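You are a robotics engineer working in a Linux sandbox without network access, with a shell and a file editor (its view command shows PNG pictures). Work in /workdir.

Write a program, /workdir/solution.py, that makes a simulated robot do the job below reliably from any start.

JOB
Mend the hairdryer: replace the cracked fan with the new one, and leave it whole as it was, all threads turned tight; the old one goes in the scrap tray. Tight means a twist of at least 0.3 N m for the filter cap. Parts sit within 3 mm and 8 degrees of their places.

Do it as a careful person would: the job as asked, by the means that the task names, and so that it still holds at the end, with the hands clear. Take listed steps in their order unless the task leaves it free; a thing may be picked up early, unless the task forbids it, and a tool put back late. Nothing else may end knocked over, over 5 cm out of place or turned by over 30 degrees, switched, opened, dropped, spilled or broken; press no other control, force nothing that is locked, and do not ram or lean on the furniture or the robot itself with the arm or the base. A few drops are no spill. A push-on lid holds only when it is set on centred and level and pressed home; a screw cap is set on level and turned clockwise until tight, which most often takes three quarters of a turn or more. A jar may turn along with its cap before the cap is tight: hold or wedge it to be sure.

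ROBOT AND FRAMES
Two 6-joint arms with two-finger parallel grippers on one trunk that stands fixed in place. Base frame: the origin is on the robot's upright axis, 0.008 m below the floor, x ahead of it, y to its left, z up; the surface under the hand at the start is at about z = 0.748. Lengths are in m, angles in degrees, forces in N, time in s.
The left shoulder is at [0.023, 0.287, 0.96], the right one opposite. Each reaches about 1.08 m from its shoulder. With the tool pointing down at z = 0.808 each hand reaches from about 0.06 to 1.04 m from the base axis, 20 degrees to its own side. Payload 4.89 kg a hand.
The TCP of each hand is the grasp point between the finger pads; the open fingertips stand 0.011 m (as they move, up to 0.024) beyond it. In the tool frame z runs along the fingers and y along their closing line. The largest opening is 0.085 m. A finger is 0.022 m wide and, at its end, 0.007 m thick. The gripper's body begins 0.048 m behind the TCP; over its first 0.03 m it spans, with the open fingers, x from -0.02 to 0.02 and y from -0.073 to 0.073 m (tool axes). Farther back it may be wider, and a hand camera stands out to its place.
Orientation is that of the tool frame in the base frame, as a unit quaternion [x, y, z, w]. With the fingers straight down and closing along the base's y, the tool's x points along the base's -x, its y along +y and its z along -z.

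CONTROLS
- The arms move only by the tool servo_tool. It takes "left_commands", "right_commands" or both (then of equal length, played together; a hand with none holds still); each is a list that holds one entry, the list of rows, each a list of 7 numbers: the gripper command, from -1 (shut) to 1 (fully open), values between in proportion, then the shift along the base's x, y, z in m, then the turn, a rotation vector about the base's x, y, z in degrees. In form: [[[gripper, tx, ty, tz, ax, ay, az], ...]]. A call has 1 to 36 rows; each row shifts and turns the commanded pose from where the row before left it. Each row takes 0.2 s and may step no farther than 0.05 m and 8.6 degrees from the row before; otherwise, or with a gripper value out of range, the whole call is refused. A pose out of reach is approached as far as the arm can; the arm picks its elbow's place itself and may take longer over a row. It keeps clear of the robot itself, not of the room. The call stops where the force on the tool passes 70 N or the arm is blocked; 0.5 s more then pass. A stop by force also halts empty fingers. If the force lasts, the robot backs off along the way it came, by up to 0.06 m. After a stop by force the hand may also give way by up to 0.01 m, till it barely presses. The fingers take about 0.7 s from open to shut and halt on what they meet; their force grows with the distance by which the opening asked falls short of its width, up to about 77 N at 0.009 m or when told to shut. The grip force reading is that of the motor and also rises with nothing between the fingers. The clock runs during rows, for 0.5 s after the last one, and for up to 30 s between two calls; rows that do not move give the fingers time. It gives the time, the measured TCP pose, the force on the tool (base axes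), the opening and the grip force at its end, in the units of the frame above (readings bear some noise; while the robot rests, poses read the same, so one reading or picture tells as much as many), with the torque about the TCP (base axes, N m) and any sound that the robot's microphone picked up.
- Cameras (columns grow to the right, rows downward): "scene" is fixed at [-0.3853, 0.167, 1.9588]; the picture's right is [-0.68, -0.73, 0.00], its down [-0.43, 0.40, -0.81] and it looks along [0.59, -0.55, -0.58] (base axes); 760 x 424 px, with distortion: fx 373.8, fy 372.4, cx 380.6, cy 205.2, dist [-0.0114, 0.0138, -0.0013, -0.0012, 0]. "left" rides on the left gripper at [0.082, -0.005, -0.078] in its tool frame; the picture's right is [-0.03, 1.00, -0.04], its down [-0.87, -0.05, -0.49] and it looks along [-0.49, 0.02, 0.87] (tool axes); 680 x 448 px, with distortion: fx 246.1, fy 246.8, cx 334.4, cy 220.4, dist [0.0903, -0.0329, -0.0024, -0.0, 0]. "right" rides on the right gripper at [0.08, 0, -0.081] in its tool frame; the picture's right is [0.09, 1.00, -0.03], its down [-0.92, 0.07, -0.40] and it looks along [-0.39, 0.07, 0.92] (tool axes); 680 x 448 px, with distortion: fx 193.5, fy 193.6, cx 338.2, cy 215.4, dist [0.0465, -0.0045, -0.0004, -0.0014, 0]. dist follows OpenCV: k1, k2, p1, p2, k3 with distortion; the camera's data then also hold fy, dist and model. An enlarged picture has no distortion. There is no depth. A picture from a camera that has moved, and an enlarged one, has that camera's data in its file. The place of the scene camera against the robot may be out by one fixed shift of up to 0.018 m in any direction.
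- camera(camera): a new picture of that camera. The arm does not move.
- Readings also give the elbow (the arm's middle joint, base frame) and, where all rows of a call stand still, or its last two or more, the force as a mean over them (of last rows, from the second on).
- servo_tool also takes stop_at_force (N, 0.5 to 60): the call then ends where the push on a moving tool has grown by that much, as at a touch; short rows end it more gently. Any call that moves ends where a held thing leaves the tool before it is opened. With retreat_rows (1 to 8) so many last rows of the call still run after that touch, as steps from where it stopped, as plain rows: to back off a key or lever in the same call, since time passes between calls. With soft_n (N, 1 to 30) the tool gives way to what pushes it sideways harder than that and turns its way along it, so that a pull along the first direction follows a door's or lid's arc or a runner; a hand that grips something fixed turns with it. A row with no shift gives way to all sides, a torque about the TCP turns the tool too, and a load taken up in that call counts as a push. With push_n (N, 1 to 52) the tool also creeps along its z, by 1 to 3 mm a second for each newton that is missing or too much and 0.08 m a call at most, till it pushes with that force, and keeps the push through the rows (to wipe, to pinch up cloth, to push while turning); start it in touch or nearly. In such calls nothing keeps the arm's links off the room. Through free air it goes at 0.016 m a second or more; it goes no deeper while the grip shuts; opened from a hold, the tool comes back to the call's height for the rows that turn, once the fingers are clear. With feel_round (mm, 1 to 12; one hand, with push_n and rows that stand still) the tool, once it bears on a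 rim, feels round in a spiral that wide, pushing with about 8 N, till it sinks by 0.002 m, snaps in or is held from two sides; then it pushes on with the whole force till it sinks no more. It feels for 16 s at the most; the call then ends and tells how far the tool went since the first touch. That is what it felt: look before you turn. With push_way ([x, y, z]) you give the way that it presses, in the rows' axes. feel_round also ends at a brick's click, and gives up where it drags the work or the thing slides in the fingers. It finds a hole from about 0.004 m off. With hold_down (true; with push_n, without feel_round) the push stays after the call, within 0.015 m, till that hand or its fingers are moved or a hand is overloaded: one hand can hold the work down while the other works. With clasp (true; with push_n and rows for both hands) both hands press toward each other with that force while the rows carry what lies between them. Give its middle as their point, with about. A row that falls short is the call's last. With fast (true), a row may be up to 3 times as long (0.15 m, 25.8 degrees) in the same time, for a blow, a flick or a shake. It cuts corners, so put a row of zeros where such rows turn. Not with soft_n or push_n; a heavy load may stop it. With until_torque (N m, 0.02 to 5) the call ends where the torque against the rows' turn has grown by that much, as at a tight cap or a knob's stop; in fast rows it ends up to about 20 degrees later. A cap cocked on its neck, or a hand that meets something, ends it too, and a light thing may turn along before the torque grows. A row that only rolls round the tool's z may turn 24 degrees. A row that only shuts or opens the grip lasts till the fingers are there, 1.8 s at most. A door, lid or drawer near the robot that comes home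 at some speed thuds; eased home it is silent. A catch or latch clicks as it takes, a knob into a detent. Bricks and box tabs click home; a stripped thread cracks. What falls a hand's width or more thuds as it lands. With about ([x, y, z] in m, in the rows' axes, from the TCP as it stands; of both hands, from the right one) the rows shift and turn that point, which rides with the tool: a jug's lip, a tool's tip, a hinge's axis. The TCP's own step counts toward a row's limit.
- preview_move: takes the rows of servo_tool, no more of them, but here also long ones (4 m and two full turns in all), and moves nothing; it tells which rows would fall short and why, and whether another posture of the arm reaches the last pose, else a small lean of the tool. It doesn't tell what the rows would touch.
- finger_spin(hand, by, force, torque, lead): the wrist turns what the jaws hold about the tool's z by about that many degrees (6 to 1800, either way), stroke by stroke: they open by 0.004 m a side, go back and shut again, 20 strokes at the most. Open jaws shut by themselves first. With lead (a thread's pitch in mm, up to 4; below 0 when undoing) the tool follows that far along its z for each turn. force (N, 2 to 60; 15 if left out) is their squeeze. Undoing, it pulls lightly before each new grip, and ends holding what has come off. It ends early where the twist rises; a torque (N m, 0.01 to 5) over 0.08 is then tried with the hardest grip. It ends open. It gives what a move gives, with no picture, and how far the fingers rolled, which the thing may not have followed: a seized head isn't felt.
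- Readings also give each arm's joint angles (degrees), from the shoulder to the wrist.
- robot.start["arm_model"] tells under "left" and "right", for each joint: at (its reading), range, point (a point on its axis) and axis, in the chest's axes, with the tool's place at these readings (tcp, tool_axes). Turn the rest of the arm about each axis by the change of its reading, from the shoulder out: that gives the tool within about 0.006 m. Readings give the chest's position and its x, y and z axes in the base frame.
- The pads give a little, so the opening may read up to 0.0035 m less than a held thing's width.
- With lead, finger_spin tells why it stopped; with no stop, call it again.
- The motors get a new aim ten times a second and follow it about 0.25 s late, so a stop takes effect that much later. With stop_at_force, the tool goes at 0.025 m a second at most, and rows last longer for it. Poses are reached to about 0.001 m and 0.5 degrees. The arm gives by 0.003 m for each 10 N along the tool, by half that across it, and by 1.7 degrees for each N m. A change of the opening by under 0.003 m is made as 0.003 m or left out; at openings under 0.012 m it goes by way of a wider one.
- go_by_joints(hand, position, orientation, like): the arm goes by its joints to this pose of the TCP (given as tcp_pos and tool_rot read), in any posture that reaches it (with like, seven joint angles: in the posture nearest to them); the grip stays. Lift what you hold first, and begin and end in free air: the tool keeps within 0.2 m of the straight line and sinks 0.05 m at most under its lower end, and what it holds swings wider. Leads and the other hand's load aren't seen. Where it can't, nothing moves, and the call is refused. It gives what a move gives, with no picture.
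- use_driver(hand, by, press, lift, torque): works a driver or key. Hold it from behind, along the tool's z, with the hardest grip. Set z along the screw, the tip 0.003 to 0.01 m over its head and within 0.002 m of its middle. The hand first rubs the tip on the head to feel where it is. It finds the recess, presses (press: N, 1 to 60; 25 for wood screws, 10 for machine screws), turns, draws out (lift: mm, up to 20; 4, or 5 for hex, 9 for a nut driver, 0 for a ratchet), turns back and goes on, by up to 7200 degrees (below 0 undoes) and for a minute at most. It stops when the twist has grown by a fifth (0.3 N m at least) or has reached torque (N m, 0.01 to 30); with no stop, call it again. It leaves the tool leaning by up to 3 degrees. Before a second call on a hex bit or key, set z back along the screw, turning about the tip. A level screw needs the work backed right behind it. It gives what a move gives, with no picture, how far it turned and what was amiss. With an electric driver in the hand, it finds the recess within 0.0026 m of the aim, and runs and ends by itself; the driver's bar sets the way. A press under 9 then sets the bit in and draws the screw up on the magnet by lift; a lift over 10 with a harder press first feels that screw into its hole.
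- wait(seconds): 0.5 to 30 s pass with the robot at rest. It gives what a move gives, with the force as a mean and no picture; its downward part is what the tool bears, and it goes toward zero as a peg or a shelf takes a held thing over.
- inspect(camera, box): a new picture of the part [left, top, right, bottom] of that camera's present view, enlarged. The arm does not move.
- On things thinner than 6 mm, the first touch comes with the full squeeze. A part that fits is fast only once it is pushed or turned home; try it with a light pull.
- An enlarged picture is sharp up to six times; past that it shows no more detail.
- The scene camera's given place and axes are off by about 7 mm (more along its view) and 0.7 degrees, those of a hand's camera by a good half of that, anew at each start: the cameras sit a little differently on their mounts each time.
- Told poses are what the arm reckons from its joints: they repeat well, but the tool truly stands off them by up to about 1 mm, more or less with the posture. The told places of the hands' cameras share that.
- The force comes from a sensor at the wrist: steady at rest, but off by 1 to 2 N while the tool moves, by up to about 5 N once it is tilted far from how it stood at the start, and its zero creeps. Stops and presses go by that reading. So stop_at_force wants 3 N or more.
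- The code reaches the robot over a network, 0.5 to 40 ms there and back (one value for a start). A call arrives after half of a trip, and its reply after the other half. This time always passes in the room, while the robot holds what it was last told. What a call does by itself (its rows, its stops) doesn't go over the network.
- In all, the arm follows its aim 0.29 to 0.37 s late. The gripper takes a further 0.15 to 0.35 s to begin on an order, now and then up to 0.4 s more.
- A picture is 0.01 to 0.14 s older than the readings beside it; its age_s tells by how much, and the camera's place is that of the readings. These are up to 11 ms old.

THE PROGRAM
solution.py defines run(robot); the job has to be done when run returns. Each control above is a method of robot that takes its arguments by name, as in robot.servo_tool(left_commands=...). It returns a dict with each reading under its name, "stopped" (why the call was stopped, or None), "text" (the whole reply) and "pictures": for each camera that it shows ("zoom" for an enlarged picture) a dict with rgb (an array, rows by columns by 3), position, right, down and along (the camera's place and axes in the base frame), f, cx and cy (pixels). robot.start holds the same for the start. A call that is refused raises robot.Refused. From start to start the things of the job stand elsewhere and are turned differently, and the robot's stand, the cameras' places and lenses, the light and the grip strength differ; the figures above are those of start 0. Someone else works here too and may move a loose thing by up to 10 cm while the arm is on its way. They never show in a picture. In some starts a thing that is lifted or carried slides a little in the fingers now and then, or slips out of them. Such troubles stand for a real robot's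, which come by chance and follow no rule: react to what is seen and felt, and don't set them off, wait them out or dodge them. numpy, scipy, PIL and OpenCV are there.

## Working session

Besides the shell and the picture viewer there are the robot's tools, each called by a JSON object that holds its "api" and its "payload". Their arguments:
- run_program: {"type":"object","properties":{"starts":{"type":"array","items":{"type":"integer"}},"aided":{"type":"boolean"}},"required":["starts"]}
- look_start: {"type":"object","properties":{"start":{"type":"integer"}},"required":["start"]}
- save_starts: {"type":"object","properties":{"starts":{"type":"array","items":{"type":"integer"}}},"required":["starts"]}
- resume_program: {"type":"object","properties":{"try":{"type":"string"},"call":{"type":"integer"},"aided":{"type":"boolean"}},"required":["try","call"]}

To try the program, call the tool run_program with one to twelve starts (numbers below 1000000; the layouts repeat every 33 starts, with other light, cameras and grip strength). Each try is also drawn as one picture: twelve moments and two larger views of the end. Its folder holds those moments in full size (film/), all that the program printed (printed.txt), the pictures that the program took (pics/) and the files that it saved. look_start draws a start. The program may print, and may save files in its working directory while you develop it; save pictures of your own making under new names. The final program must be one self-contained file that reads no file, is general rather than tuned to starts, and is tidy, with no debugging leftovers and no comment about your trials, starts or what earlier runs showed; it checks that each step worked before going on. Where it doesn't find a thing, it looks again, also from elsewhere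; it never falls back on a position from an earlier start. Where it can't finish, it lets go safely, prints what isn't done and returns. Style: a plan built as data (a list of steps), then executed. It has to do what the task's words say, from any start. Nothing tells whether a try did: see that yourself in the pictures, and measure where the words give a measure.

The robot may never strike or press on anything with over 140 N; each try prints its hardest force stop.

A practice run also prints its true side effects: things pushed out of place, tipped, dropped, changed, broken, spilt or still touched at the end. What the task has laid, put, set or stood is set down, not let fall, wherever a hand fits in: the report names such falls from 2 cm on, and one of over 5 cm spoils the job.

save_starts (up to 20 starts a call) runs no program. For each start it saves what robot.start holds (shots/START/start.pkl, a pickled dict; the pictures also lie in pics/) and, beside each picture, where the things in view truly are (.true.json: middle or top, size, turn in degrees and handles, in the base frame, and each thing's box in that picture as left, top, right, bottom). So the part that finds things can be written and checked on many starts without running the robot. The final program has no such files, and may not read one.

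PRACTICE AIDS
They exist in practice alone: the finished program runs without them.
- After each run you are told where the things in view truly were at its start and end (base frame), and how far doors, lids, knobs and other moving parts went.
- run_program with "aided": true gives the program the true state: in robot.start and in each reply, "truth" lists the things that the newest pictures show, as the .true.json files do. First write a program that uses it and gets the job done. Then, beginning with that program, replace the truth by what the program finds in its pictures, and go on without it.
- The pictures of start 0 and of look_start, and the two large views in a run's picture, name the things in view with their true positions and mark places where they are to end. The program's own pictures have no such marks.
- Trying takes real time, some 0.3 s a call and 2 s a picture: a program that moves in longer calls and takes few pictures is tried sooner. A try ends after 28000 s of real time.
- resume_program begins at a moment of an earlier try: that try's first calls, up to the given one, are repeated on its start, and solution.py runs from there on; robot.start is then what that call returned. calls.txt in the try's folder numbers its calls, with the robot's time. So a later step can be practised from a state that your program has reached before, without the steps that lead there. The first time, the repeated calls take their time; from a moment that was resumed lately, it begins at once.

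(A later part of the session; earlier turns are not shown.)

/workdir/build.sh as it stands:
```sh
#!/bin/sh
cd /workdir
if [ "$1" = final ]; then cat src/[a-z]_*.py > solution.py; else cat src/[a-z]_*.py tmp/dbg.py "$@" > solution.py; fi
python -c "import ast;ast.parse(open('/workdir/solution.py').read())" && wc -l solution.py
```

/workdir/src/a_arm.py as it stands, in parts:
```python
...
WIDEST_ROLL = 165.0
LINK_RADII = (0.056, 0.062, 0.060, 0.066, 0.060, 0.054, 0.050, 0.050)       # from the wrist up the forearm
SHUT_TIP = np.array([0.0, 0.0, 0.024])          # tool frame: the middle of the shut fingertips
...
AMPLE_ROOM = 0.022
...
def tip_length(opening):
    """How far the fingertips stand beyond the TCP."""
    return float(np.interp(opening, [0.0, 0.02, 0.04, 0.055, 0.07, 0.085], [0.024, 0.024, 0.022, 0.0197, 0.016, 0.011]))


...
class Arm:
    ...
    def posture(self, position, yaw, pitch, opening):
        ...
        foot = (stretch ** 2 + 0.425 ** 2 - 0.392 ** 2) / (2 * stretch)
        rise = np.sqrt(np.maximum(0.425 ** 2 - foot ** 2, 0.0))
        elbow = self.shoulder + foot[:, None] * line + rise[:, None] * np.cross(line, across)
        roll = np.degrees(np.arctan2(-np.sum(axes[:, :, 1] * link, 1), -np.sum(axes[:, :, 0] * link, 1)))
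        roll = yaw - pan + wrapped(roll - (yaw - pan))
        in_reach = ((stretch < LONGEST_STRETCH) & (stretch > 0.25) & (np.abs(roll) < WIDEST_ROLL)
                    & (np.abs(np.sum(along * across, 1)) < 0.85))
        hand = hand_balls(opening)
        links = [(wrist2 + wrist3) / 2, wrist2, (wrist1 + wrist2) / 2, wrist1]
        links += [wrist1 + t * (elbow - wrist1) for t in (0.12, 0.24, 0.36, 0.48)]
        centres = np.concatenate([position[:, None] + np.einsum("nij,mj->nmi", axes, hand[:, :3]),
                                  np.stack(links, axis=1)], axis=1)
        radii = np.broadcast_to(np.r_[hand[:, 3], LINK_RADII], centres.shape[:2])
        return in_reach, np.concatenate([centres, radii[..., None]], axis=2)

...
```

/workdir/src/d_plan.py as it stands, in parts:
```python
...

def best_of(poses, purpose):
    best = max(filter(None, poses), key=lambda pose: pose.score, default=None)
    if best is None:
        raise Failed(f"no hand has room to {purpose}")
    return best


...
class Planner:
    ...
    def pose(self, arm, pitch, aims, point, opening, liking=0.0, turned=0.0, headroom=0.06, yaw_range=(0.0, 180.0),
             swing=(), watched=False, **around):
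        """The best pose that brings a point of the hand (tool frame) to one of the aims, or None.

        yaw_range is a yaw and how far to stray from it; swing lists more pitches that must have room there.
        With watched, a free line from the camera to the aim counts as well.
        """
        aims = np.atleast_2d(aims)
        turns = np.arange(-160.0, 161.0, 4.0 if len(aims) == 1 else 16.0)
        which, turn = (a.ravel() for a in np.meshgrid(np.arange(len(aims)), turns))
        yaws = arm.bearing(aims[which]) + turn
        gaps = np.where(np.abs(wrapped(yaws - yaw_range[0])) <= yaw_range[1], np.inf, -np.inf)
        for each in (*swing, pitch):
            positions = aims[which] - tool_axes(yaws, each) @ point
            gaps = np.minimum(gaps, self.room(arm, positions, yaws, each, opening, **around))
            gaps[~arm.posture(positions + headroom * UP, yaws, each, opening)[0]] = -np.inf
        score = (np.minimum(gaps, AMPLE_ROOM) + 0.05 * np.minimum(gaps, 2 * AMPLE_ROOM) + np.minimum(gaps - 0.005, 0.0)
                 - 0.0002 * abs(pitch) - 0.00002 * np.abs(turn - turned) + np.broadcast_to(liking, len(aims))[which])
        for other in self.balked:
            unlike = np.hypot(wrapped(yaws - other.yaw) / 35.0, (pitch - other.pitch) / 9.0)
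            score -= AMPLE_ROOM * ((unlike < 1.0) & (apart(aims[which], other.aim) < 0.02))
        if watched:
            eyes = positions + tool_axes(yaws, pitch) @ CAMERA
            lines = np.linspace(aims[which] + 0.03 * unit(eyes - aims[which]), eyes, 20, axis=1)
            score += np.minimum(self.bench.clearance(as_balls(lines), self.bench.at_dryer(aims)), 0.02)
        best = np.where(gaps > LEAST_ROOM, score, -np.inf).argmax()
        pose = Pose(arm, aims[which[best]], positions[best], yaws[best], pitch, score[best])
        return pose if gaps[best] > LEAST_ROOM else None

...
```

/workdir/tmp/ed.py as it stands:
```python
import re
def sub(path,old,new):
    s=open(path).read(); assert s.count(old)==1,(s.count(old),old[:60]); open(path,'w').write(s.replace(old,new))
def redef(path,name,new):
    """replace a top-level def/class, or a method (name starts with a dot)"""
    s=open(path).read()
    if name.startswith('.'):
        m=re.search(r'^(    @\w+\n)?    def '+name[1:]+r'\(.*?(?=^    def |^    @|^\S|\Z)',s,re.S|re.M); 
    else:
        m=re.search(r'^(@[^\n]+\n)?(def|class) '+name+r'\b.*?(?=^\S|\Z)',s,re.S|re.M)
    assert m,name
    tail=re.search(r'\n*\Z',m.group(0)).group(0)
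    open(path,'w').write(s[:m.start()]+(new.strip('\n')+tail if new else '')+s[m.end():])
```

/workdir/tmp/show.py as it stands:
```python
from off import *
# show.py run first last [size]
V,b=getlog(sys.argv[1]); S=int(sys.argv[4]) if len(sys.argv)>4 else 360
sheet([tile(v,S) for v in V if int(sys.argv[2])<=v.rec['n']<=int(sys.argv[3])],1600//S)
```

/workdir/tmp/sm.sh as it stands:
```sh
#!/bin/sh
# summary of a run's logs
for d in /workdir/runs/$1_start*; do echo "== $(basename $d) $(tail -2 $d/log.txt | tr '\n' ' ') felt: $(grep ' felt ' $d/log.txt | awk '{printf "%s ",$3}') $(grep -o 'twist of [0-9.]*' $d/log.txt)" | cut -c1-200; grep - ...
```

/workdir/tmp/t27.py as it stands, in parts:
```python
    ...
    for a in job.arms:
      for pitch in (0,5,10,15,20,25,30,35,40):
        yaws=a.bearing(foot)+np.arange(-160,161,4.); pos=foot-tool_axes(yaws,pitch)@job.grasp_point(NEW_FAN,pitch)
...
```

{"api": "run_program", "payload": {"starts": [96,91,70,76,86,92,94,83,95,77,73,79], "aided": true}}

```text
start 96: the program ran to its end; ended at 1026 s after 664 calls; force stops 0; side effects: none; picture: runs/040_start96/film.png
truly, at the start (base frame, m): new fan middle [0.854, 0.177, 0.743], turned 30.0 degrees; filter cap middle [0.805, 0.105, 0.888], turned -87.0 degrees; scrap tray inside top [0.801, 0.298, 0.737], turned -89.0 degrees; blue hair spike middle [0.747, -0.157, 0.779], turned -113.0 degrees; display head middle [0.774, -0.375, 0.842], turned -75.0 degrees
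truly, at the end (base frame, m): fan guard middle [0.806, 0.106, 0.89], turned -98.0 degrees; lint filter middle [0.807, 0.105, 0.907], turned -90.0 degrees; new fan middle [0.805, 0.106, 0.886], turned 23.0 degrees; filter cap middle [0.806, 0.106, 0.888], turned -70.0 degrees; cracked fan middle [0.81, 0.288, 0.747], turned -110.0 degrees; scrap tray inside top [0.801, 0.298, 0.737], turned -89.0 degrees; display head middle [0.774, -0.375, 0.842], turned -75.0 degrees

start 91: the program ran to its end; ended at 1070 s after 682 calls; force stops 0; side effects: none; picture: runs/040_start91/film.png
truly, at the start (base frame, m): new fan middle [0.962, -0.044, 0.758], turned -123.0 degrees; filter cap middle [0.818, 0.075, 0.907], turned -86.0 degrees; scrap tray inside top [0.823, 0.232, 0.752], turned -83.0 degrees; silver shampoo bottle middle [0.767, -0.071, 0.843], turned 95.0 degrees; display head middle [0.813, -0.41, 0.85], turned -123.0 degrees
truly, at the end (base frame, m): fan guard middle [0.819, 0.076, 0.909], turned -71.0 degrees; lint filter middle [0.819, 0.075, 0.926], turned -71.0 degrees; new fan middle [0.819, 0.076, 0.904], turned -49.0 degrees; filter cap middle [0.819, 0.076, 0.907], turned 28.0 degrees; cracked fan middle [0.831, 0.223, 0.762], turned -108.0 degrees; scrap tray inside top [0.823, 0.232, 0.752], turned -83.0 degrees

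start 70: the program ran to its end; ended at 998 s after 644 calls; force stops 0; side effects: none; picture: runs/040_start70/film.png
truly, at the start (base frame, m): new fan middle [0.754, -0.247, 0.756], turned -53.0 degrees; filter cap middle [0.781, -0.133, 0.898], turned -93.0 degrees; scrap tray inside top [0.817, 0.017, 0.751], turned -86.0 degrees; green hair spike middle [0.7, -0.383, 0.786], turned -130.0 degrees; blue hair spike middle [0.674, -0.489, 0.791], turned -69.0 degrees; yellow hair spike middle [0.814, -0.423, 0.793], turned -102.0 degrees; cordless hairdryer middle [0.839, -0.136, 0.827], turned -93.0 degrees; display head middle [0.807, -0.581, 0.852], turned -85.0 degrees; orange hair spike middle [0.89, -0.397, 0.781], turned -57.0 degrees; dry shampoo can middle [0.931, -0.483, 0.842], turned 49.0 degrees
truly, at the end (base frame, m): fan guard middle [0.782, -0.133, 0.899], turned -91.0 degrees; lint filter middle [0.783, -0.133, 0.916], turned -91.0 degrees; filter cap middle [0.782, -0.133, 0.898], turned -85.0 degrees; cracked fan middle [0.817, 0.015, 0.76], turned 20.0 degrees; scrap tray inside top [0.817, 0.017, 0.751], turned -86.0 degrees; blue hair spike middle [0.674, -0.489, 0.791], turned -69.0 degrees; green hair spike middle [0.7, -0.383, 0.786], turned -130.0 degrees

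start 76: the program ran to its end; ended at 1057 s after 675 calls; force stops 0; side effects: none; picture: runs/040_start76/film.png
truly, at the start (base frame, m): new fan middle [0.924, -0.071, 0.759], turned -176.0 degrees; filter cap middle [0.792, 0.046, 0.899], turned -87.0 degrees; scrap tray inside top [0.788, 0.203, 0.753], turned -98.0 degrees; disinfectant jar middle [0.705, -0.155, 0.876], turned 163.0 degrees
truly, at the end (base frame, m): fan guard middle [0.792, 0.046, 0.9], turned -73.0 degrees; lint filter middle [0.793, 0.046, 0.916], turned -72.0 degrees; new fan middle [0.792, 0.046, 0.896], turned 178.0 degrees; filter cap middle [0.792, 0.046, 0.899], turned -61.0 degrees; cracked fan middle [0.786, 0.201, 0.763], turned -86.0 degrees; scrap tray inside top [0.788, 0.203, 0.753], turned -98.0 degrees

start 86: the program ran to its end; ended at 1113 s after 711 calls; force stops 0; side effects: none; picture: runs/040_start86/film.png
truly, at the start (base frame, m): new fan middle [0.813, -0.321, 0.757], turned -156.0 degrees; filter cap middle [0.79, -0.155, 0.897], turned -94.0 degrees; scrap tray inside top [0.835, -0.008, 0.752], turned -85.0 degrees; hair spray can middle [0.659, -0.325, 0.853], turned -149.0 degrees; blue hair spike middle [0.652, -0.495, 0.793], turned -74.0 degrees; green hair spike middle [0.726, -0.423, 0.789], turned -79.0 degrees; display head middle [0.782, -0.638, 0.855], turned -61.0 degrees; yellow hair spike middle [0.771, -0.467, 0.795], turned -73.0 degrees
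truly, at the end (base frame, m): fan guard middle [0.79, -0.155, 0.899], turned -103.0 degrees; lint filter middle [0.791, -0.154, 0.915], turned -103.0 degrees; new fan middle [0.79, -0.155, 0.894], turned -145.0 degrees; filter cap middle [0.79, -0.155, 0.897], turned 1.0 degrees; cracked fan middle [0.843, -0.016, 0.761], turned -118.0 degrees; scrap tray inside top [0.835, -0.008, 0.752], turned -85.0 degrees; hair spray can middle [0.659, -0.325, 0.853], turned -149.0 degrees; blue hair spike middle [0.652, -0.495, 0.793], turned -74.0 degrees

start 92: the program ran to its end; ended at 1080 s after 697 calls; force stops 0; side effects: none; picture: runs/040_start92/film.png
truly, at the start (base frame, m): new fan middle [0.873, -0.074, 0.748], turned -143.0 degrees; filter cap middle [0.78, 0.007, 0.895], turned -91.0 degrees; scrap tray inside top [0.795, 0.189, 0.743], turned -102.0 degrees; cordless hairdryer middle [0.84, 0.006, 0.821], turned -91.0 degrees; brush cup middle [0.724, -0.178, 0.789], turned -28.0 degrees; green hair spike middle [0.704, -0.289, 0.778], turned -151.0 degrees; scrap tray middle [0.795, 0.189, 0.752], turned -102.0 degrees
truly, at the end (base frame, m): fan guard middle [0.781, 0.009, 0.896], turned -92.0 degrees; lint filter middle [0.782, 0.009, 0.913], turned -92.0 degrees; filter cap middle [0.781, 0.008, 0.895], turned -99.0 degrees; cracked fan middle [0.806, 0.181, 0.752], turned -127.0 degrees; scrap tray inside top [0.795, 0.189, 0.743], turned -102.0 degrees

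start 94: the program ran to its end; ended at 1182 s after 759 calls; force stops 0; side effects: none; picture: runs/040_start94/film.png
truly, at the start (base frame, m): new fan middle [0.946, -0.127, 0.759], turned 96.0 degrees; filter cap middle [0.809, -0.002, 0.91], turned -88.0 degrees; scrap tray inside top [0.818, 0.178, 0.753], turned -94.0 degrees; blue hair spike middle [0.746, -0.305, 0.794], turned -78.0 degrees; green hair spike middle [0.783, -0.204, 0.789], turned -33.0 degrees; cordless hairdryer middle [0.87, 0.0, 0.834], turned -88.0 degrees
truly, at the end (base frame, m): fan guard middle [0.809, -0.002, 0.911], turned -89.0 degrees; lint filter middle [0.81, -0.002, 0.929], turned -89.0 degrees; new fan middle [0.809, -0.002, 0.907], turned 120.0 degrees; filter cap middle [0.809, -0.002, 0.91], turned 35.0 degrees; cracked fan middle [0.817, 0.178, 0.763], turned -66.0 degrees; scrap tray inside top [0.818, 0.178, 0.753], turned -94.0 degrees

start 83: the program ran to its end; ended at 1071 s after 720 calls; force stops 0; side effects: none; picture: runs/040_start83/film.png
truly, at the start (base frame, m): new fan middle [0.85, -0.256, 0.745], turned 161.0 degrees; filter cap middle [0.837, -0.168, 0.891], turned -96.0 degrees; scrap tray inside top [0.856, 0.018, 0.739], turned -82.0 degrees; hair spray can middle [0.713, -0.336, 0.84], turned 83.0 degrees; hair color box middle [0.705, -0.223, 0.813], turned -12.0 degrees; blue hair spike middle [0.71, -0.432, 0.781], turned -49.0 degrees
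truly, at the end (base frame, m): fan guard middle [0.838, -0.168, 0.893], turned -96.0 degrees; lint filter middle [0.838, -0.168, 0.909], turned -96.0 degrees; filter cap middle [0.837, -0.168, 0.891], turned -123.0 degrees; cracked fan middle [0.865, 0.009, 0.749], turned -110.0 degrees; scrap tray inside top [0.856, 0.018, 0.739], turned -82.0 degrees; hair spray can middle [0.713, -0.336, 0.84], turned 83.0 degrees

start 95: the program ran to its end; ended at 1089 s after 738 calls; force stops 0; side effects: none; picture: runs/040_start95/film.png
truly, at the start (base frame, m): new fan middle [0.741, -0.034, 0.746], turned -96.0 degrees; filter cap middle [0.768, -0.122, 0.891], turned -94.0 degrees; scrap tray inside top [0.819, 0.034, 0.74], turned -111.0 degrees; disinfectant jar middle [0.68, -0.238, 0.863], turned 92.0 degrees; blue hair spike middle [0.674, -0.418, 0.782], turned -36.0 degrees; green hair spike middle [0.741, -0.323, 0.777], turned -55.0 degrees; cordless hairdryer middle [0.827, -0.126, 0.818], turned -94.0 degrees
truly, at the end (base frame, m): fan guard middle [0.769, -0.122, 0.892], turned -118.0 degrees; lint filter middle [0.77, -0.122, 0.909], turned -113.0 degrees; new fan middle [0.769, -0.122, 0.888], turned -101.0 degrees; filter cap middle [0.769, -0.122, 0.891], turned -68.0 degrees; cracked fan middle [0.828, 0.033, 0.749], turned -35.0 degrees; scrap tray inside top [0.819, 0.034, 0.74], turned -111.0 degrees; disinfectant jar middle [0.68, -0.238, 0.863], turned 92.0 degrees; blue hair spike middle [0.674, -0.418, 0.782], turned -36.0 degrees

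start 77: the program ran to its end; ended at 1077 s after 722 calls; force stops 0; side effects: none; picture: runs/040_start77/film.png
truly, at the start (base frame, m): new fan middle [0.723, -0.141, 0.741], turned 63.0 degrees; filter cap middle [0.812, -0.007, 0.883], turned -95.0 degrees; scrap tray inside top [0.858, 0.186, 0.735], turned -103.0 degrees; display head middle [0.731, -0.473, 0.845], turned -66.0 degrees; blue hair spike middle [0.698, -0.28, 0.779], turned -94.0 degrees; green hair spike middle [0.744, -0.248, 0.774], turned -68.0 degrees; hair spray can middle [0.873, -0.295, 0.836], turned -4.0 degrees
truly, at the end (base frame, m): fan guard middle [0.813, -0.006, 0.884], turned -92.0 degrees; lint filter middle [0.813, -0.006, 0.9], turned -98.0 degrees; new fan middle [0.813, -0.007, 0.88], turned 61.0 degrees; filter cap middle [0.813, -0.007, 0.883], turned -31.0 degrees; cracked fan middle [0.855, 0.184, 0.745], turned -74.0 degrees; scrap tray inside top [0.858, 0.186, 0.735], turned -103.0 degrees; display head middle [0.731, -0.473, 0.845], turned -66.0 degrees

start 73: the program ran to its end; ended at 1112 s after 753 calls; force stops 0; side effects: none; picture: runs/040_start73/film.png
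truly, at the start (base frame, m): new fan middle [0.735, -0.188, 0.748], turned 1.0 degrees; filter cap middle [0.779, -0.114, 0.888], turned -94.0 degrees; scrap tray inside top [0.817, 0.042, 0.742], turned -84.0 degrees; hair color box middle [0.646, -0.3, 0.816], turned -14.0 degrees; display head middle [0.713, -0.545, 0.85], turned -60.0 degrees; hair spray can middle [0.802, -0.286, 0.844], turned -176.0 degrees; blue hair spike middle [0.677, -0.367, 0.786], turned -72.0 degrees; green hair spike middle [0.734, -0.348, 0.781], turned -91.0 degrees; yellow hair spike middle [0.799, -0.395, 0.788], turned -149.0 degrees; hair color box middle [0.864, -0.475, 0.816], turned -134.0 degrees; orange hair spike middle [0.844, -0.368, 0.775], turned -54.0 degrees; cordless hairdryer middle [0.835, -0.118, 0.818], turned -94.0 degrees
truly, at the end (base frame, m): fan guard middle [0.779, -0.113, 0.89], turned -99.0 degrees; lint filter middle [0.779, -0.113, 0.906], turned -99.0 degrees; filter cap middle [0.779, -0.113, 0.888], turned -87.0 degrees; cracked fan middle [0.826, 0.033, 0.752], turned -166.0 degrees; scrap tray inside top [0.817, 0.042, 0.742], turned -84.0 degrees; hair color box middle [0.646, -0.3, 0.816], turned -14.0 degrees; display head middle [0.713, -0.545, 0.85], turned -60.0 degrees; blue hair spike middle [0.677, -0.367, 0.786], turned -72.0 degrees

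start 79: the program ran to its end; ended at 1090 s after 691 calls; force stops 0; side effects: none; picture: runs/040_start79/film.png
truly, at the start (base frame, m): new fan middle [0.845, -0.148, 0.757], turned -11.0 degrees; filter cap middle [0.773, -0.014, 0.907], turned -88.0 degrees; scrap tray inside top [0.772, 0.18, 0.751], turned -87.0 degrees; blue hair spike middle [0.686, -0.313, 0.797], turned -45.0 degrees; green hair spike middle [0.746, -0.218, 0.792], turned -120.0 degrees; cordless hairdryer middle [0.834, -0.012, 0.832], turned -88.0 degrees; scrap tray middle [0.772, 0.18, 0.761], turned -87.0 degrees
truly, at the end (base frame, m): fan guard middle [0.774, -0.013, 0.909], turned -88.0 degrees; lint filter middle [0.775, -0.013, 0.926], turned -88.0 degrees; new fan middle [0.774, -0.013, 0.904], turned -2.0 degrees; filter cap middle [0.774, -0.013, 0.907], turned 18.0 degrees; cracked fan middle [0.771, 0.179, 0.761], turned -60.0 degrees; scrap tray inside top [0.772, 0.18, 0.751], turned -87.0 degrees; blue hair spike middle [0.686, -0.313, 0.797], turned -45.0 degrees
```

```bash
cd /workdir; tmp/sm.sh 040 8 "MOVED|SLID|examine|trouble|Error|leant|thud"; grep -h "comes away" runs/040_*/log.txt | tr -d '[]' | awk '{print $4, $NF}' | sort -k1,1 -k2,2n | awk '{a[$1]=a[$1]" "$2} END {for(k in a) print k, a[k]}'; grep -h " lower " runs/040_*/log.txt | awk '{printf "%s ", $3}'
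```

```text
== 040_start70 the hairdryer is mended calls 644 cpu 33  felt: 4.0 7.3 0.1 -0.1  twist of 0.71
 #308 in hand cracked fan SLID [-0.9 0. 0.9] 0 vs truth [ 0.8 0.6 -0.5] 0
== 040_start73 the hairdryer is mended calls 753 cpu 36  felt: -0.3 5.3 0.2 -0.1  twist of 0.80
 #257 in hand fan guard SLID [-1.3 -0. -0. ] 0 vs truth [-0.4 0.2 0. ] 1
 #264 in hand fan guard SLID [0.3 0. 0.3] 0 vs truth [ 0.1 0.3 -0.1] 0
 #271 in hand fan guard SLID [-0. 0. -0.] 0 vs truth [-0.6 -0. 0.3] 1
trouble: the hand met something beside the new fan #385
 #552 in hand fan guard SLID [-1.1 -0. 0.5] 0 vs truth [-0.2 0.8 -1. ] 1
== 040_start76 the hairdryer is mended calls 675 cpu 39  felt: -1.6 4.0 -0.2 -0.0  twist of 0.69
 #319 in hand cracked fan SLID [-0.7 0. 0.7] 0 vs truth [ 0.6 -0.5 1. ] 2
 #324 in hand cracked fan SLID [0.1 0. 0.1] 0 vs truth [ 0.7 -0.1 0.9] 2
 #328 in hand cracked fan SLID [-0.4 -0. -0. ] 2 vs truth [1. 0.1 0.9] 2
== 040_start77 the hairdryer is mended calls 722 cpu 33  felt: 0.5 3.7 0.2 -0.1  twist of 0.72
 #332 in hand cracked fan SLID [-0.9 0. 0.2] 0 vs truth [-0.3 0.1 0.2] 1
== 040_start79 the hairdryer is mended calls 691 cpu 34  felt: -2.6 -9.4 0.0 0.1  twist of 0.73
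 #330 in hand cracked fan SLID [-1.7 0. 1.7] 3 vs truth [ 0.4 1.6 -0. ] 0
== 040_start83 the hairdryer is mended calls 720 cpu 34  felt: -2.2 -4.2 0.0 -0.0  twist of 0.68
 #244 in hand filter cap SLID [0.3 0. 0.4] 0 vs truth [-0.1 -0.4 -0.1] 1
== 040_start86 the hairdryer is mended calls 711 cpu 33  felt: 8.3 14.4 -0.1 -0.1  twist of 0.82
 #361 in hand cracked fan SLID [-0.5 0. 0.2] 0 vs truth [ 1.1 -0.3 -0.7] 0
== 040_start91 the hairdryer is mended calls 682 cpu 39  felt: 2.7 -3.2 0.1 0.1  twist of 0.77
 #368 in hand new fan SLID [ 0.3 0. -0.3] 0 vs truth [1.3 0.4 0.2] 0
== 040_start92 the hairdryer is mended calls 697 cpu 36  felt: -4.1 -6.7 0.1 -0.1  twist of 0.66
 #210 in hand filter cap SLID [-0.9 0. -0.2] 0 vs truth [-0.4 -0.1 0.4] 0
 #351 MOVED new fan [0.873, -0.074, 0.748] -> [0.833, -0.116, 0.748] tilt 0
 #352 MOVED new fan [0.833, -0.116, 0.748] -> [0.817, -0.133, 0.748] tilt 0
== 040_start94 the hairdryer is mended calls 759 cpu 40  felt: 11.6 3.5 -0.0 -0.2  twist of 0.70
 #335 in hand cracked fan SLID [-1. -0. 1.2] 3 vs truth [-0. 1.3 -0.5] 1
 #380 MOVED new fan [0.946, -0.127, 0.759] -> [0.947, -0.186, 0.759] tilt 0
 #381 MOVED new fan [0.947, -0.186, 0.759] -> [0.947, -0.197, 0.759] tilt 0
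 #415 in hand new fan SLID [-0.2 0. -0.6] 0 vs truth [0.8 0.1 0.5] 0
 #602 in hand filter cap SLID [ 0.7 0. -0.8] 0 vs truth [-0.2 0.2 1.1] 1
== 040_start95 the hairdryer is mended calls 738 cpu 32  felt: 3.8 2.6 -0.2 -0.3  twist of 0.81
 #254 in hand filter cap SLID [1.2 0. 0.4] 0 vs truth [-0.9 -1. 0.6] 0
== 040_start96 the hairdryer is mended calls 664 cpu 34  felt: -5.1 -6.4 0.0 -0.1  twist of 0.80
 #260 in hand fan guard SLID [ 0.3 0. -0.3] 0 vs truth [-0.9 0.1 0.5] 1
 #267 in hand fan guard SLID [ 0.1 0. -0.3] 0 vs truth [-1.2 -0.1 0.9] 1
 #342 in hand cracked fan SLID [-0.8 -0. 0.3] 0 vs truth [-0.7 -0.2 0.2] 1
 #469 in hand fan guard SLID [ 1. 0. -2.5] 0 vs truth [-0.3 -0.5 -0.1] 0
 #473 in hand fan guard SLID [-0.5 0. -0.2] 0 vs truth [-0.5 -0.2 -0.1] 0
True  -1.9 -1.3 -1.2 -1.1 -1. -0.9 -0.6 -0.6 -0.5 -0.5 -0.5 -0.5 -0.4 -0.3 -0.3 -0.3 -0.2 -0.2 0. 0. 0.1 0.2 0.2 0.6
False  -7.5 -7. -6.9 -6.7 -6.5 -6.5 -6.5 -6.4 -6.3 -6.2 -6.1 -6. -6. -5.8 -5.7 -5.6 -5.6 -5.5 -5.4 -5.2 -5.1 -5.1 -5. -4.9 -4.8 -4.6 -4.2 -4.1 -4.1 -4.1 -4. -4. -4. -3.9 -3.8 -3.7 -3.7 -3.7 -3.7 -3.5 -3.5 -3.5 -3.4 -3.4 -3.4 -3.4 -3.3 -3.3 -3.2 -3.1 -3. -3. -2.9 -2.8 -2.8 -2.8 -2.8 -2.7 -2.7 -2.7 -2.6 -2.5 -2.5 -2.4 -2.4 -2.4 -2.3 -2.3 -2.2 -2. -1.6 -1.6 -1.5 -1.3
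0.2 0.2 -0.3 -0.9 -0.0 -1.2 0.1 -0.3 0.0 0.1 0.1 -0.2 -1.3 0.5 0.2 0.2 0.3 -0.2 -0.3 -0.5 0.7 0.2 0.6 8.0 0.0 -1.0 0.2 0.2 -0.6 0.2 0.2 -0.6 0.2 -0.3 0.3 0.2 0.4 0.7 -0.3 0.3 -0.2 0.2 -0.2 0.7 -0.3 -0.2 0.1 0.0 0.2 -0.1 -0.0 0.7 -0.5 0.3 -0.4 -0.4 -1.3 -0.0 0.2 -0.4 0.6 0.2 0.3 -0.2 0.1 0.4 0.4 -0.4 0.2 0.1 0.3 0.9 0.2 0.1 0.8 -0.1 
```

```bash
cd /workdir && sed -n '/put the new fan on the shaft/,+16p' runs/040_start73/log.txt | head -16 | cut -c1-160; grep "travel.* -17[0-9]\.\|travel.* -18[0-9]\." runs/040_start73/log.txt | cut -c1-120 | head; cd tmp; python show.py 040_start73 380 420 520
```

```text
put the new fan on the shaft
    #368 travel right [  0.    0.  -38.1] yaw 23 pitch 0 score 44.2
    #370 locate right motor 0.01 vs guess [-0.4  0.2  0. ] vs truth [nan nan nan]
    #380 travel right [ -43.3  -73.4 -176. ] yaw 23 pitch 10 score -2.7
    #381 locate right new fan 0.025 vs guess [-0.4 -0.6  0. ] vs truth [-0.2  0.8 -0.3]
trouble: the hand met something beside the new fan #385
put the new fan on the shaft
    #394 travel right [  0.    0.  -38.1] yaw 23 pitch 0 score 44.2
    #396 locate right motor 0.01 vs guess [ 0.1 -0.1  0. ] vs truth [nan nan nan]
    #408 travel left [ -43.3  -73.3 -176. ] yaw -74 pitch 1 score -8.7
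    #409 locate left new fan 0.025 vs guess [ 0.1 -0.5  0. ] vs truth [ 0.3  0.9 -0.3]
    #415 close new fan w 36.8 of 38.0 49.6 [-0.4  0.  -0.1]
    #424 travel left [-125.   -49.8 -176. ] yaw -76 pitch 1 score 23.5
    #425 in hand new fan  vs truth [0.  0.1 0.7] 1
    #429 lower 0.1 [-0.3 -0.3  1.5]
    #432 locate left new fan 0.025 vs guess [-0.9  0.1  0. ] vs truth [-0.4 -0.  -0.3]
    #48 travel right [-110.    70.  -181.6] yaw 31 pitch 0 score 24.1
    #120 travel left [ -44.8  -76.  -176. ] yaw -90 pitch 30 score 30.8
    #217 travel right [-110.   70. -176.] yaw 96 pitch 0 score 24.0
    #256 travel right [ -95.  190. -176.] yaw 39 pitch 0 score 24.0
    #263 travel right [ -95.  190. -176.] yaw 35 pitch 0 score 24.1
    #270 travel right [ -95.  190. -176.] yaw 35 pitch 0 score 24.2
    #337 travel right [  46.8  147.5 -172. ] yaw -49 pitch 30 score 6.8
    #380 travel right [ -43.3  -73.4 -176. ] yaw 23 pitch 10 score -2.7
    #408 travel left [ -43.3  -73.3 -176. ] yaw -74 pitch 1 score -8.7
    #424 travel left [-125.   -49.8 -176. ] yaw -76 pitch 1 score 23.5
```

View /workdir/tmp/a.png

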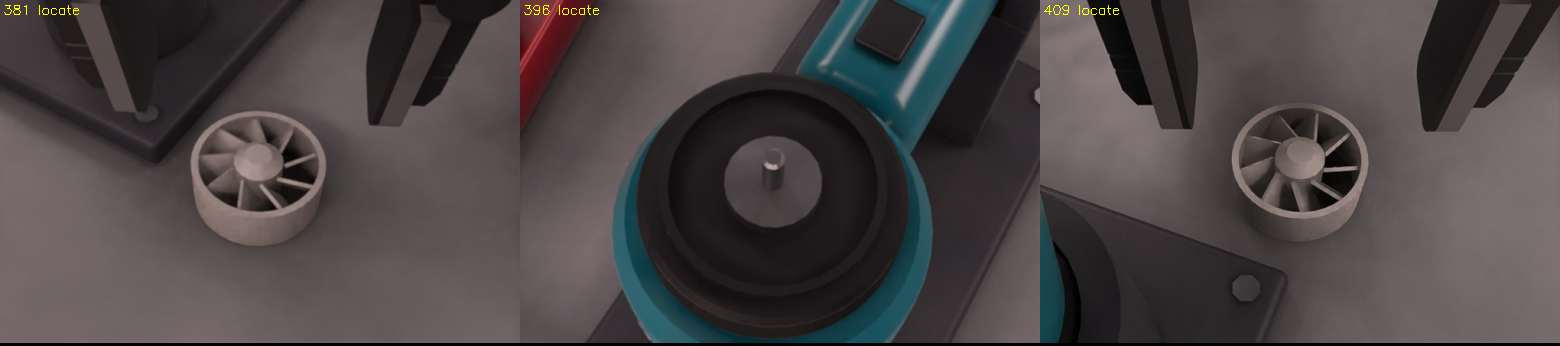

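```bash
cd /workdir && python - <<'E'
import sys; sys.path.insert(0,'tmp')
from ed import *
redef('src/a_arm.py','hand_balls','''
def hand_balls(opening):
    """Balls (x, y, z, radius; tool frame) that cover fingers, gripper, camera and last wrist link."""
    half, tip = opening / 2, tip_length(opening)
    finger = [(x, half + 0.0035, tip - 0.004, 0.005) for x in (-0.0075, 0.0075)]
    finger += [(0.0, half + 0.003, tip - 0.014, 0.010), (0.0, half + 0.008, tip - 0.030, 0.013),
               (0.0, half + 0.014, tip - 0.050, 0.018), (0.0, 0.034 + 0.45 * half, -0.064, 0.021),
               (0.0, 0.043, -0.088, 0.021)]
    body = [(0.0, 0.0, -0.068, 0.024), (-0.035, 0.0, -0.100, 0.025), (-0.035, 0.0, -0.130, 0.025)]
    camera = [(0.086, 0.0, -0.091, 0.031), (0.055, 0.0, -0.120, 0.026)]
    wrist = [(0.0, 0.0, z, 0.042) for z in (-0.112, -0.15, -0.19, -0.23, -0.265)]
    return np.vstack([finger, np.multiply(finger, [1, -1, 1, 1]), body, camera, wrist])
''')
E
cd tmp; python t27.py 040_start73 040_start92 040_start91 040_start76 | grep -v "^   .* [34][05] reach" | cut -c1-120
```

```text
040_start73 [ -43.07  -75.09 -176.  ] -4.5 [('scrap tray', array([ 39., 155.]), [0.098, 0.116, 0.026]), ('cordless haird
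   left 0 reach n 80 best yaw -70 gap 6.2 [(4, 6), (5, 8), (6, 9)]
   left 5 reach n 53 best yaw -78 gap 3.4 [(17, 3), (4, 5), (6, 6)]
   left 10 reach n 49 best yaw -82 gap 0.5 [(6, 0), (17, 1), (18, 1)]
   left 15 reach n 47 best yaw -2 gap -0.4 [(1, 0), (0, 0), (2, 2)]
   left 20 reach n 46 best yaw 2 gap 0.3 [(1, 0), (0, 0), (2, 2)]
   left 25 reach n 45 best yaw 18 gap 1.3 [(0, 1), (2, 5), (1, 7)]
   right 10 reach n 79 best yaw -5 gap -0.8 [(1, -1), (0, 0), (2, 1)]
   right 15 reach n 79 best yaw -1 gap -0.3 [(0, 0), (1, 0), (2, 2)]
   right 20 reach n 78 best yaw 3 gap 0.3 [(0, 0), (1, 1), (2, 2)]
   right 25 reach n 78 best yaw 19 gap 1.4 [(0, 1), (2, 5), (17, 7)]
040_start92 [  92.5   -79.81 -184.2 ] -0.5 [('cordless hairdryer', array([60., -1.]), [0.064, 0.183, 0.142]), ('dryer le
   left 10 reach n 17 best yaw 1 gap -11.1 [(5, -11), (6, -6), (4, -6)]
   left 15 reach n 29 best yaw 9 gap -2.4 [(0, -2), (1, -2), (5, -1)]
   left 20 reach n 33 best yaw 13 gap -1.2 [(0, -1), (1, -1), (17, 0)]
   left 25 reach n 35 best yaw 9 gap -1.7 [(1, -2), (0, 0), (5, 1)]
   right 0 reach n 80 best yaw 47 gap 0.8 [(27, 1), (0, 1), (2, 5)]
   right 5 reach n 79 best yaw 63 gap 6.1 [(15, 6), (27, 7), (0, 7)]
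   right 10 reach n 65 best yaw 63 gap 6.6 [(0, 7), (12, 7), (13, 11)]
   right 15 reach n 57 best yaw 67 gap 7.0 [(12, 7), (0, 8), (13, 12)]
   right 20 reach n 54 best yaw 75 gap 4.0 [(12, 4), (25, 7), (13, 9)]
   right 25 reach n 52 best yaw 79 gap -5.1 [(27, -5), (25, 1), (12, 2)]
040_start91 [ 142.81 -119.79 -187.5 ] 2.5 [('cordless hairdryer', array([60.,  3.]), [0.065, 0.187, 0.145]), ('silver sh
   left 25 reach n 8 best yaw -35 gap -1.0 [(26, -1), (25, 2), (17, 2)]
040_start76 [ 132.01 -116.68 -176.  ] 3.0 [('cordless hairdryer', array([57.,  3.]), [0.061, 0.175, 0.136]), ('dryer lea
   left 20 reach n 11 best yaw -10 gap 15.2 [(26, 15), (0, 24), (15, 25)]
   left 25 reach n 20 best yaw -2 gap 8.2 [(26, 8), (27, 8), (25, 9)]
   right 5 reach n 19 best yaw 38 gap -1.7 [(15, -2), (12, -1), (16, 0)]
   right 10 reach n 33 best yaw -26 gap -5.4 [(26, -5), (28, -5), (29, -4)]
```

View /workdir/tmp/a.png

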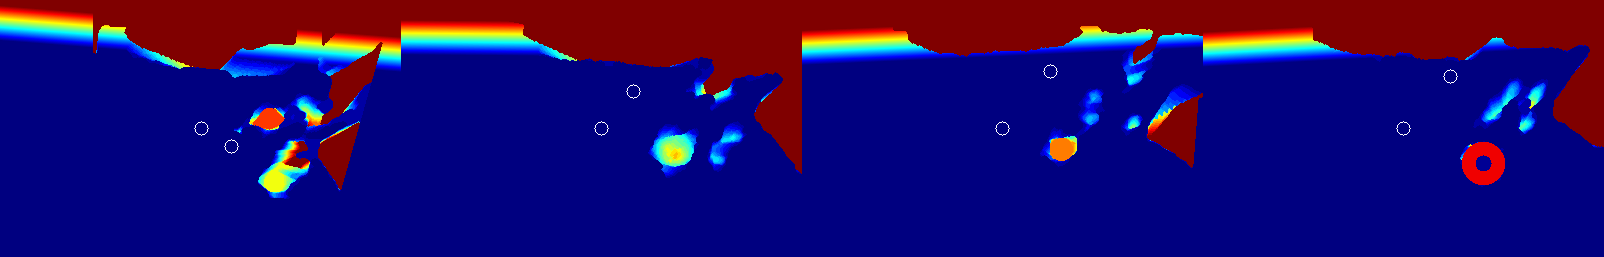

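```bash
cd /workdir && python - <<'E'
import sys; sys.path.insert(0,'tmp')
from ed import *
sub('src/d_plan.py','''        score = (np.minimum(gaps, AMPLE_ROOM) + 0.05 * np.minimum(gaps, 2 * AMPLE_ROOM) + np.minimum(gaps - 0.005, 0.0)
                 - 0.0002 * abs(pitch) - 0.00002 * np.abs(turn - turned) + np.broadcast_to(liking, len(aims))[which])
''','''        score = (worth(gaps) - 0.0002 * abs(pitch) - 0.00002 * np.abs(turn - turned)
                 + np.broadcast_to(liking, len(aims))[which])
''')
sub('src/d_plan.py','''def best_of(poses, purpose):''','''def worth(gap):
    """What a gap counts for: its first millimetres most, and little once it is ample."""
    return 2 * np.minimum(gap - 0.005, 0.0) + np.minimum(gap, AMPLE_ROOM) + 0.05 * np.minimum(gap, 2 * AMPLE_ROOM)


def best_of(poses, purpose):''')
E
cd tmp; sed 's/for pitch in (0,5,10,15,20,25,30,35,40)/for pitch in list(range(14,30))+[35,40,45,50,55]/' t27.py > t28.py; python t28.py 040_start91 027_start25 | cut -c1-120
```

```text
040_start91 [ 142.81 -119.79 -187.5 ] 2.5 [('cordless hairdryer', array([60.,  3.]), [0.065, 0.187, 0.145]), ('silver sh
   left 24 reach n 2 best yaw -31 gap -2.3 [(26, -2), (17, 6), (25, 7)]
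   left 25 reach n 8 best yaw -35 gap -1.0 [(26, -1), (25, 2), (17, 2)]
   left 26 reach n 11 best yaw -35 gap -2.0 [(26, -2), (25, -1), (17, 1)]
   left 27 reach n 13 best yaw -35 gap -3.7 [(25, -4), (26, -3), (17, 1)]
   left 28 reach n 14 best yaw -35 gap -6.5 [(25, -7), (26, -5), (17, 0)]
   left 29 reach n 16 best yaw -35 gap -9.3 [(25, -9), (26, -7), (17, -1)]
   left 45 reach n 25 best yaw -23 gap -13.9 [(26, -14), (24, -11), (17, -4)]
   left 50 reach n 26 best yaw -23 gap -12.9 [(17, -13), (24, -11), (21, -10)]
027_start25 [ 144.4  -119.92 -187.7 ] 2.0 [('cordless hairdryer', array([61.,  4.]), [0.065, 0.187, 0.145]), ('dryer lea
   left 24 reach n 2 best yaw -31 gap -2.7 [(26, -3), (25, 6), (17, 7)]
   left 25 reach n 8 best yaw -35 gap -1.5 [(26, -1), (25, 1), (17, 4)]
   left 26 reach n 11 best yaw -35 gap -2.6 [(26, -3), (25, -1), (17, 3)]
   left 27 reach n 13 best yaw -35 gap -4.2 [(25, -4), (26, -3), (17, 2)]
   left 28 reach n 14 best yaw -35 gap -7.1 [(25, -7), (26, -6), (17, 1)]
   left 29 reach n 16 best yaw -35 gap -10.0 [(25, -10), (26, -8), (17, 0)]
   left 50 reach n 26 best yaw -23 gap -12.9 [(17, -13), (24, -12), (21, -10)]
```

```bash
cd /workdir && python - <<'E'
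import sys; sys.path.insert(0,'tmp')
from ed import *
sub('src/a_arm.py','''LINK_RADII = (0.056, 0.062, 0.060, 0.066, 0.060, 0.054, 0.050, 0.050)       # from''','''LINK_RADII = (0.053, 0.050, 0.055, 0.058, 0.066, 0.060, 0.054, 0.050, 0.050)    # from''')
sub('src/a_arm.py','''links = [(wrist2 + wrist3) / 2, wrist2, ''','''links = [(wrist2 + wrist3) / 2, wrist2 - 0.016 * link, wrist2, ''')
E
cd tmp; python t28.py 040_start91 | cut -c1-120; cd ..; ./build.sh
```

```text
040_start91 [ 142.81 -119.79 -187.5 ] 2.5 [('cordless hairdryer', array([60.,  3.]), [0.065, 0.187, 0.145]), ('silver sh
   left 24 reach n 2 best yaw -31 gap -0.3 [(27, 0), (17, 6), (26, 14)]
   left 25 reach n 8 best yaw -35 gap 1.0 [(27, 1), (17, 2), (26, 9)]
   left 26 reach n 11 best yaw -35 gap -0.0 [(27, 0), (17, 1), (26, 6)]
   left 27 reach n 13 best yaw -35 gap -0.8 [(27, -1), (17, 1), (26, 3)]
   left 28 reach n 14 best yaw -35 gap -3.3 [(27, -3), (17, 0), (26, 0)]
   left 29 reach n 16 best yaw -39 gap -5.3 [(17, -5), (26, -4), (27, -3)]
   left 35 reach n 21 best yaw -35 gap -14.7 [(26, -15), (27, -12), (17, -6)]
   left 40 reach n 24 best yaw -31 gap -13.6 [(24, -14), (27, -12), (26, -10)]
   left 45 reach n 25 best yaw -23 gap -11.9 [(27, -12), (24, -8), (17, -4)]
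   left 50 reach n 26 best yaw -23 gap -12.9 [(17, -13), (21, -10), (24, -8)]
   right 15 reach n 8 best yaw 23 gap -12.9 [(25, -13), (26, -12), (29, -10)]
   right 16 reach n 13 best yaw 27 gap -14.8 [(29, -15), (25, -15), (26, -13)]
1802 solution.py
```

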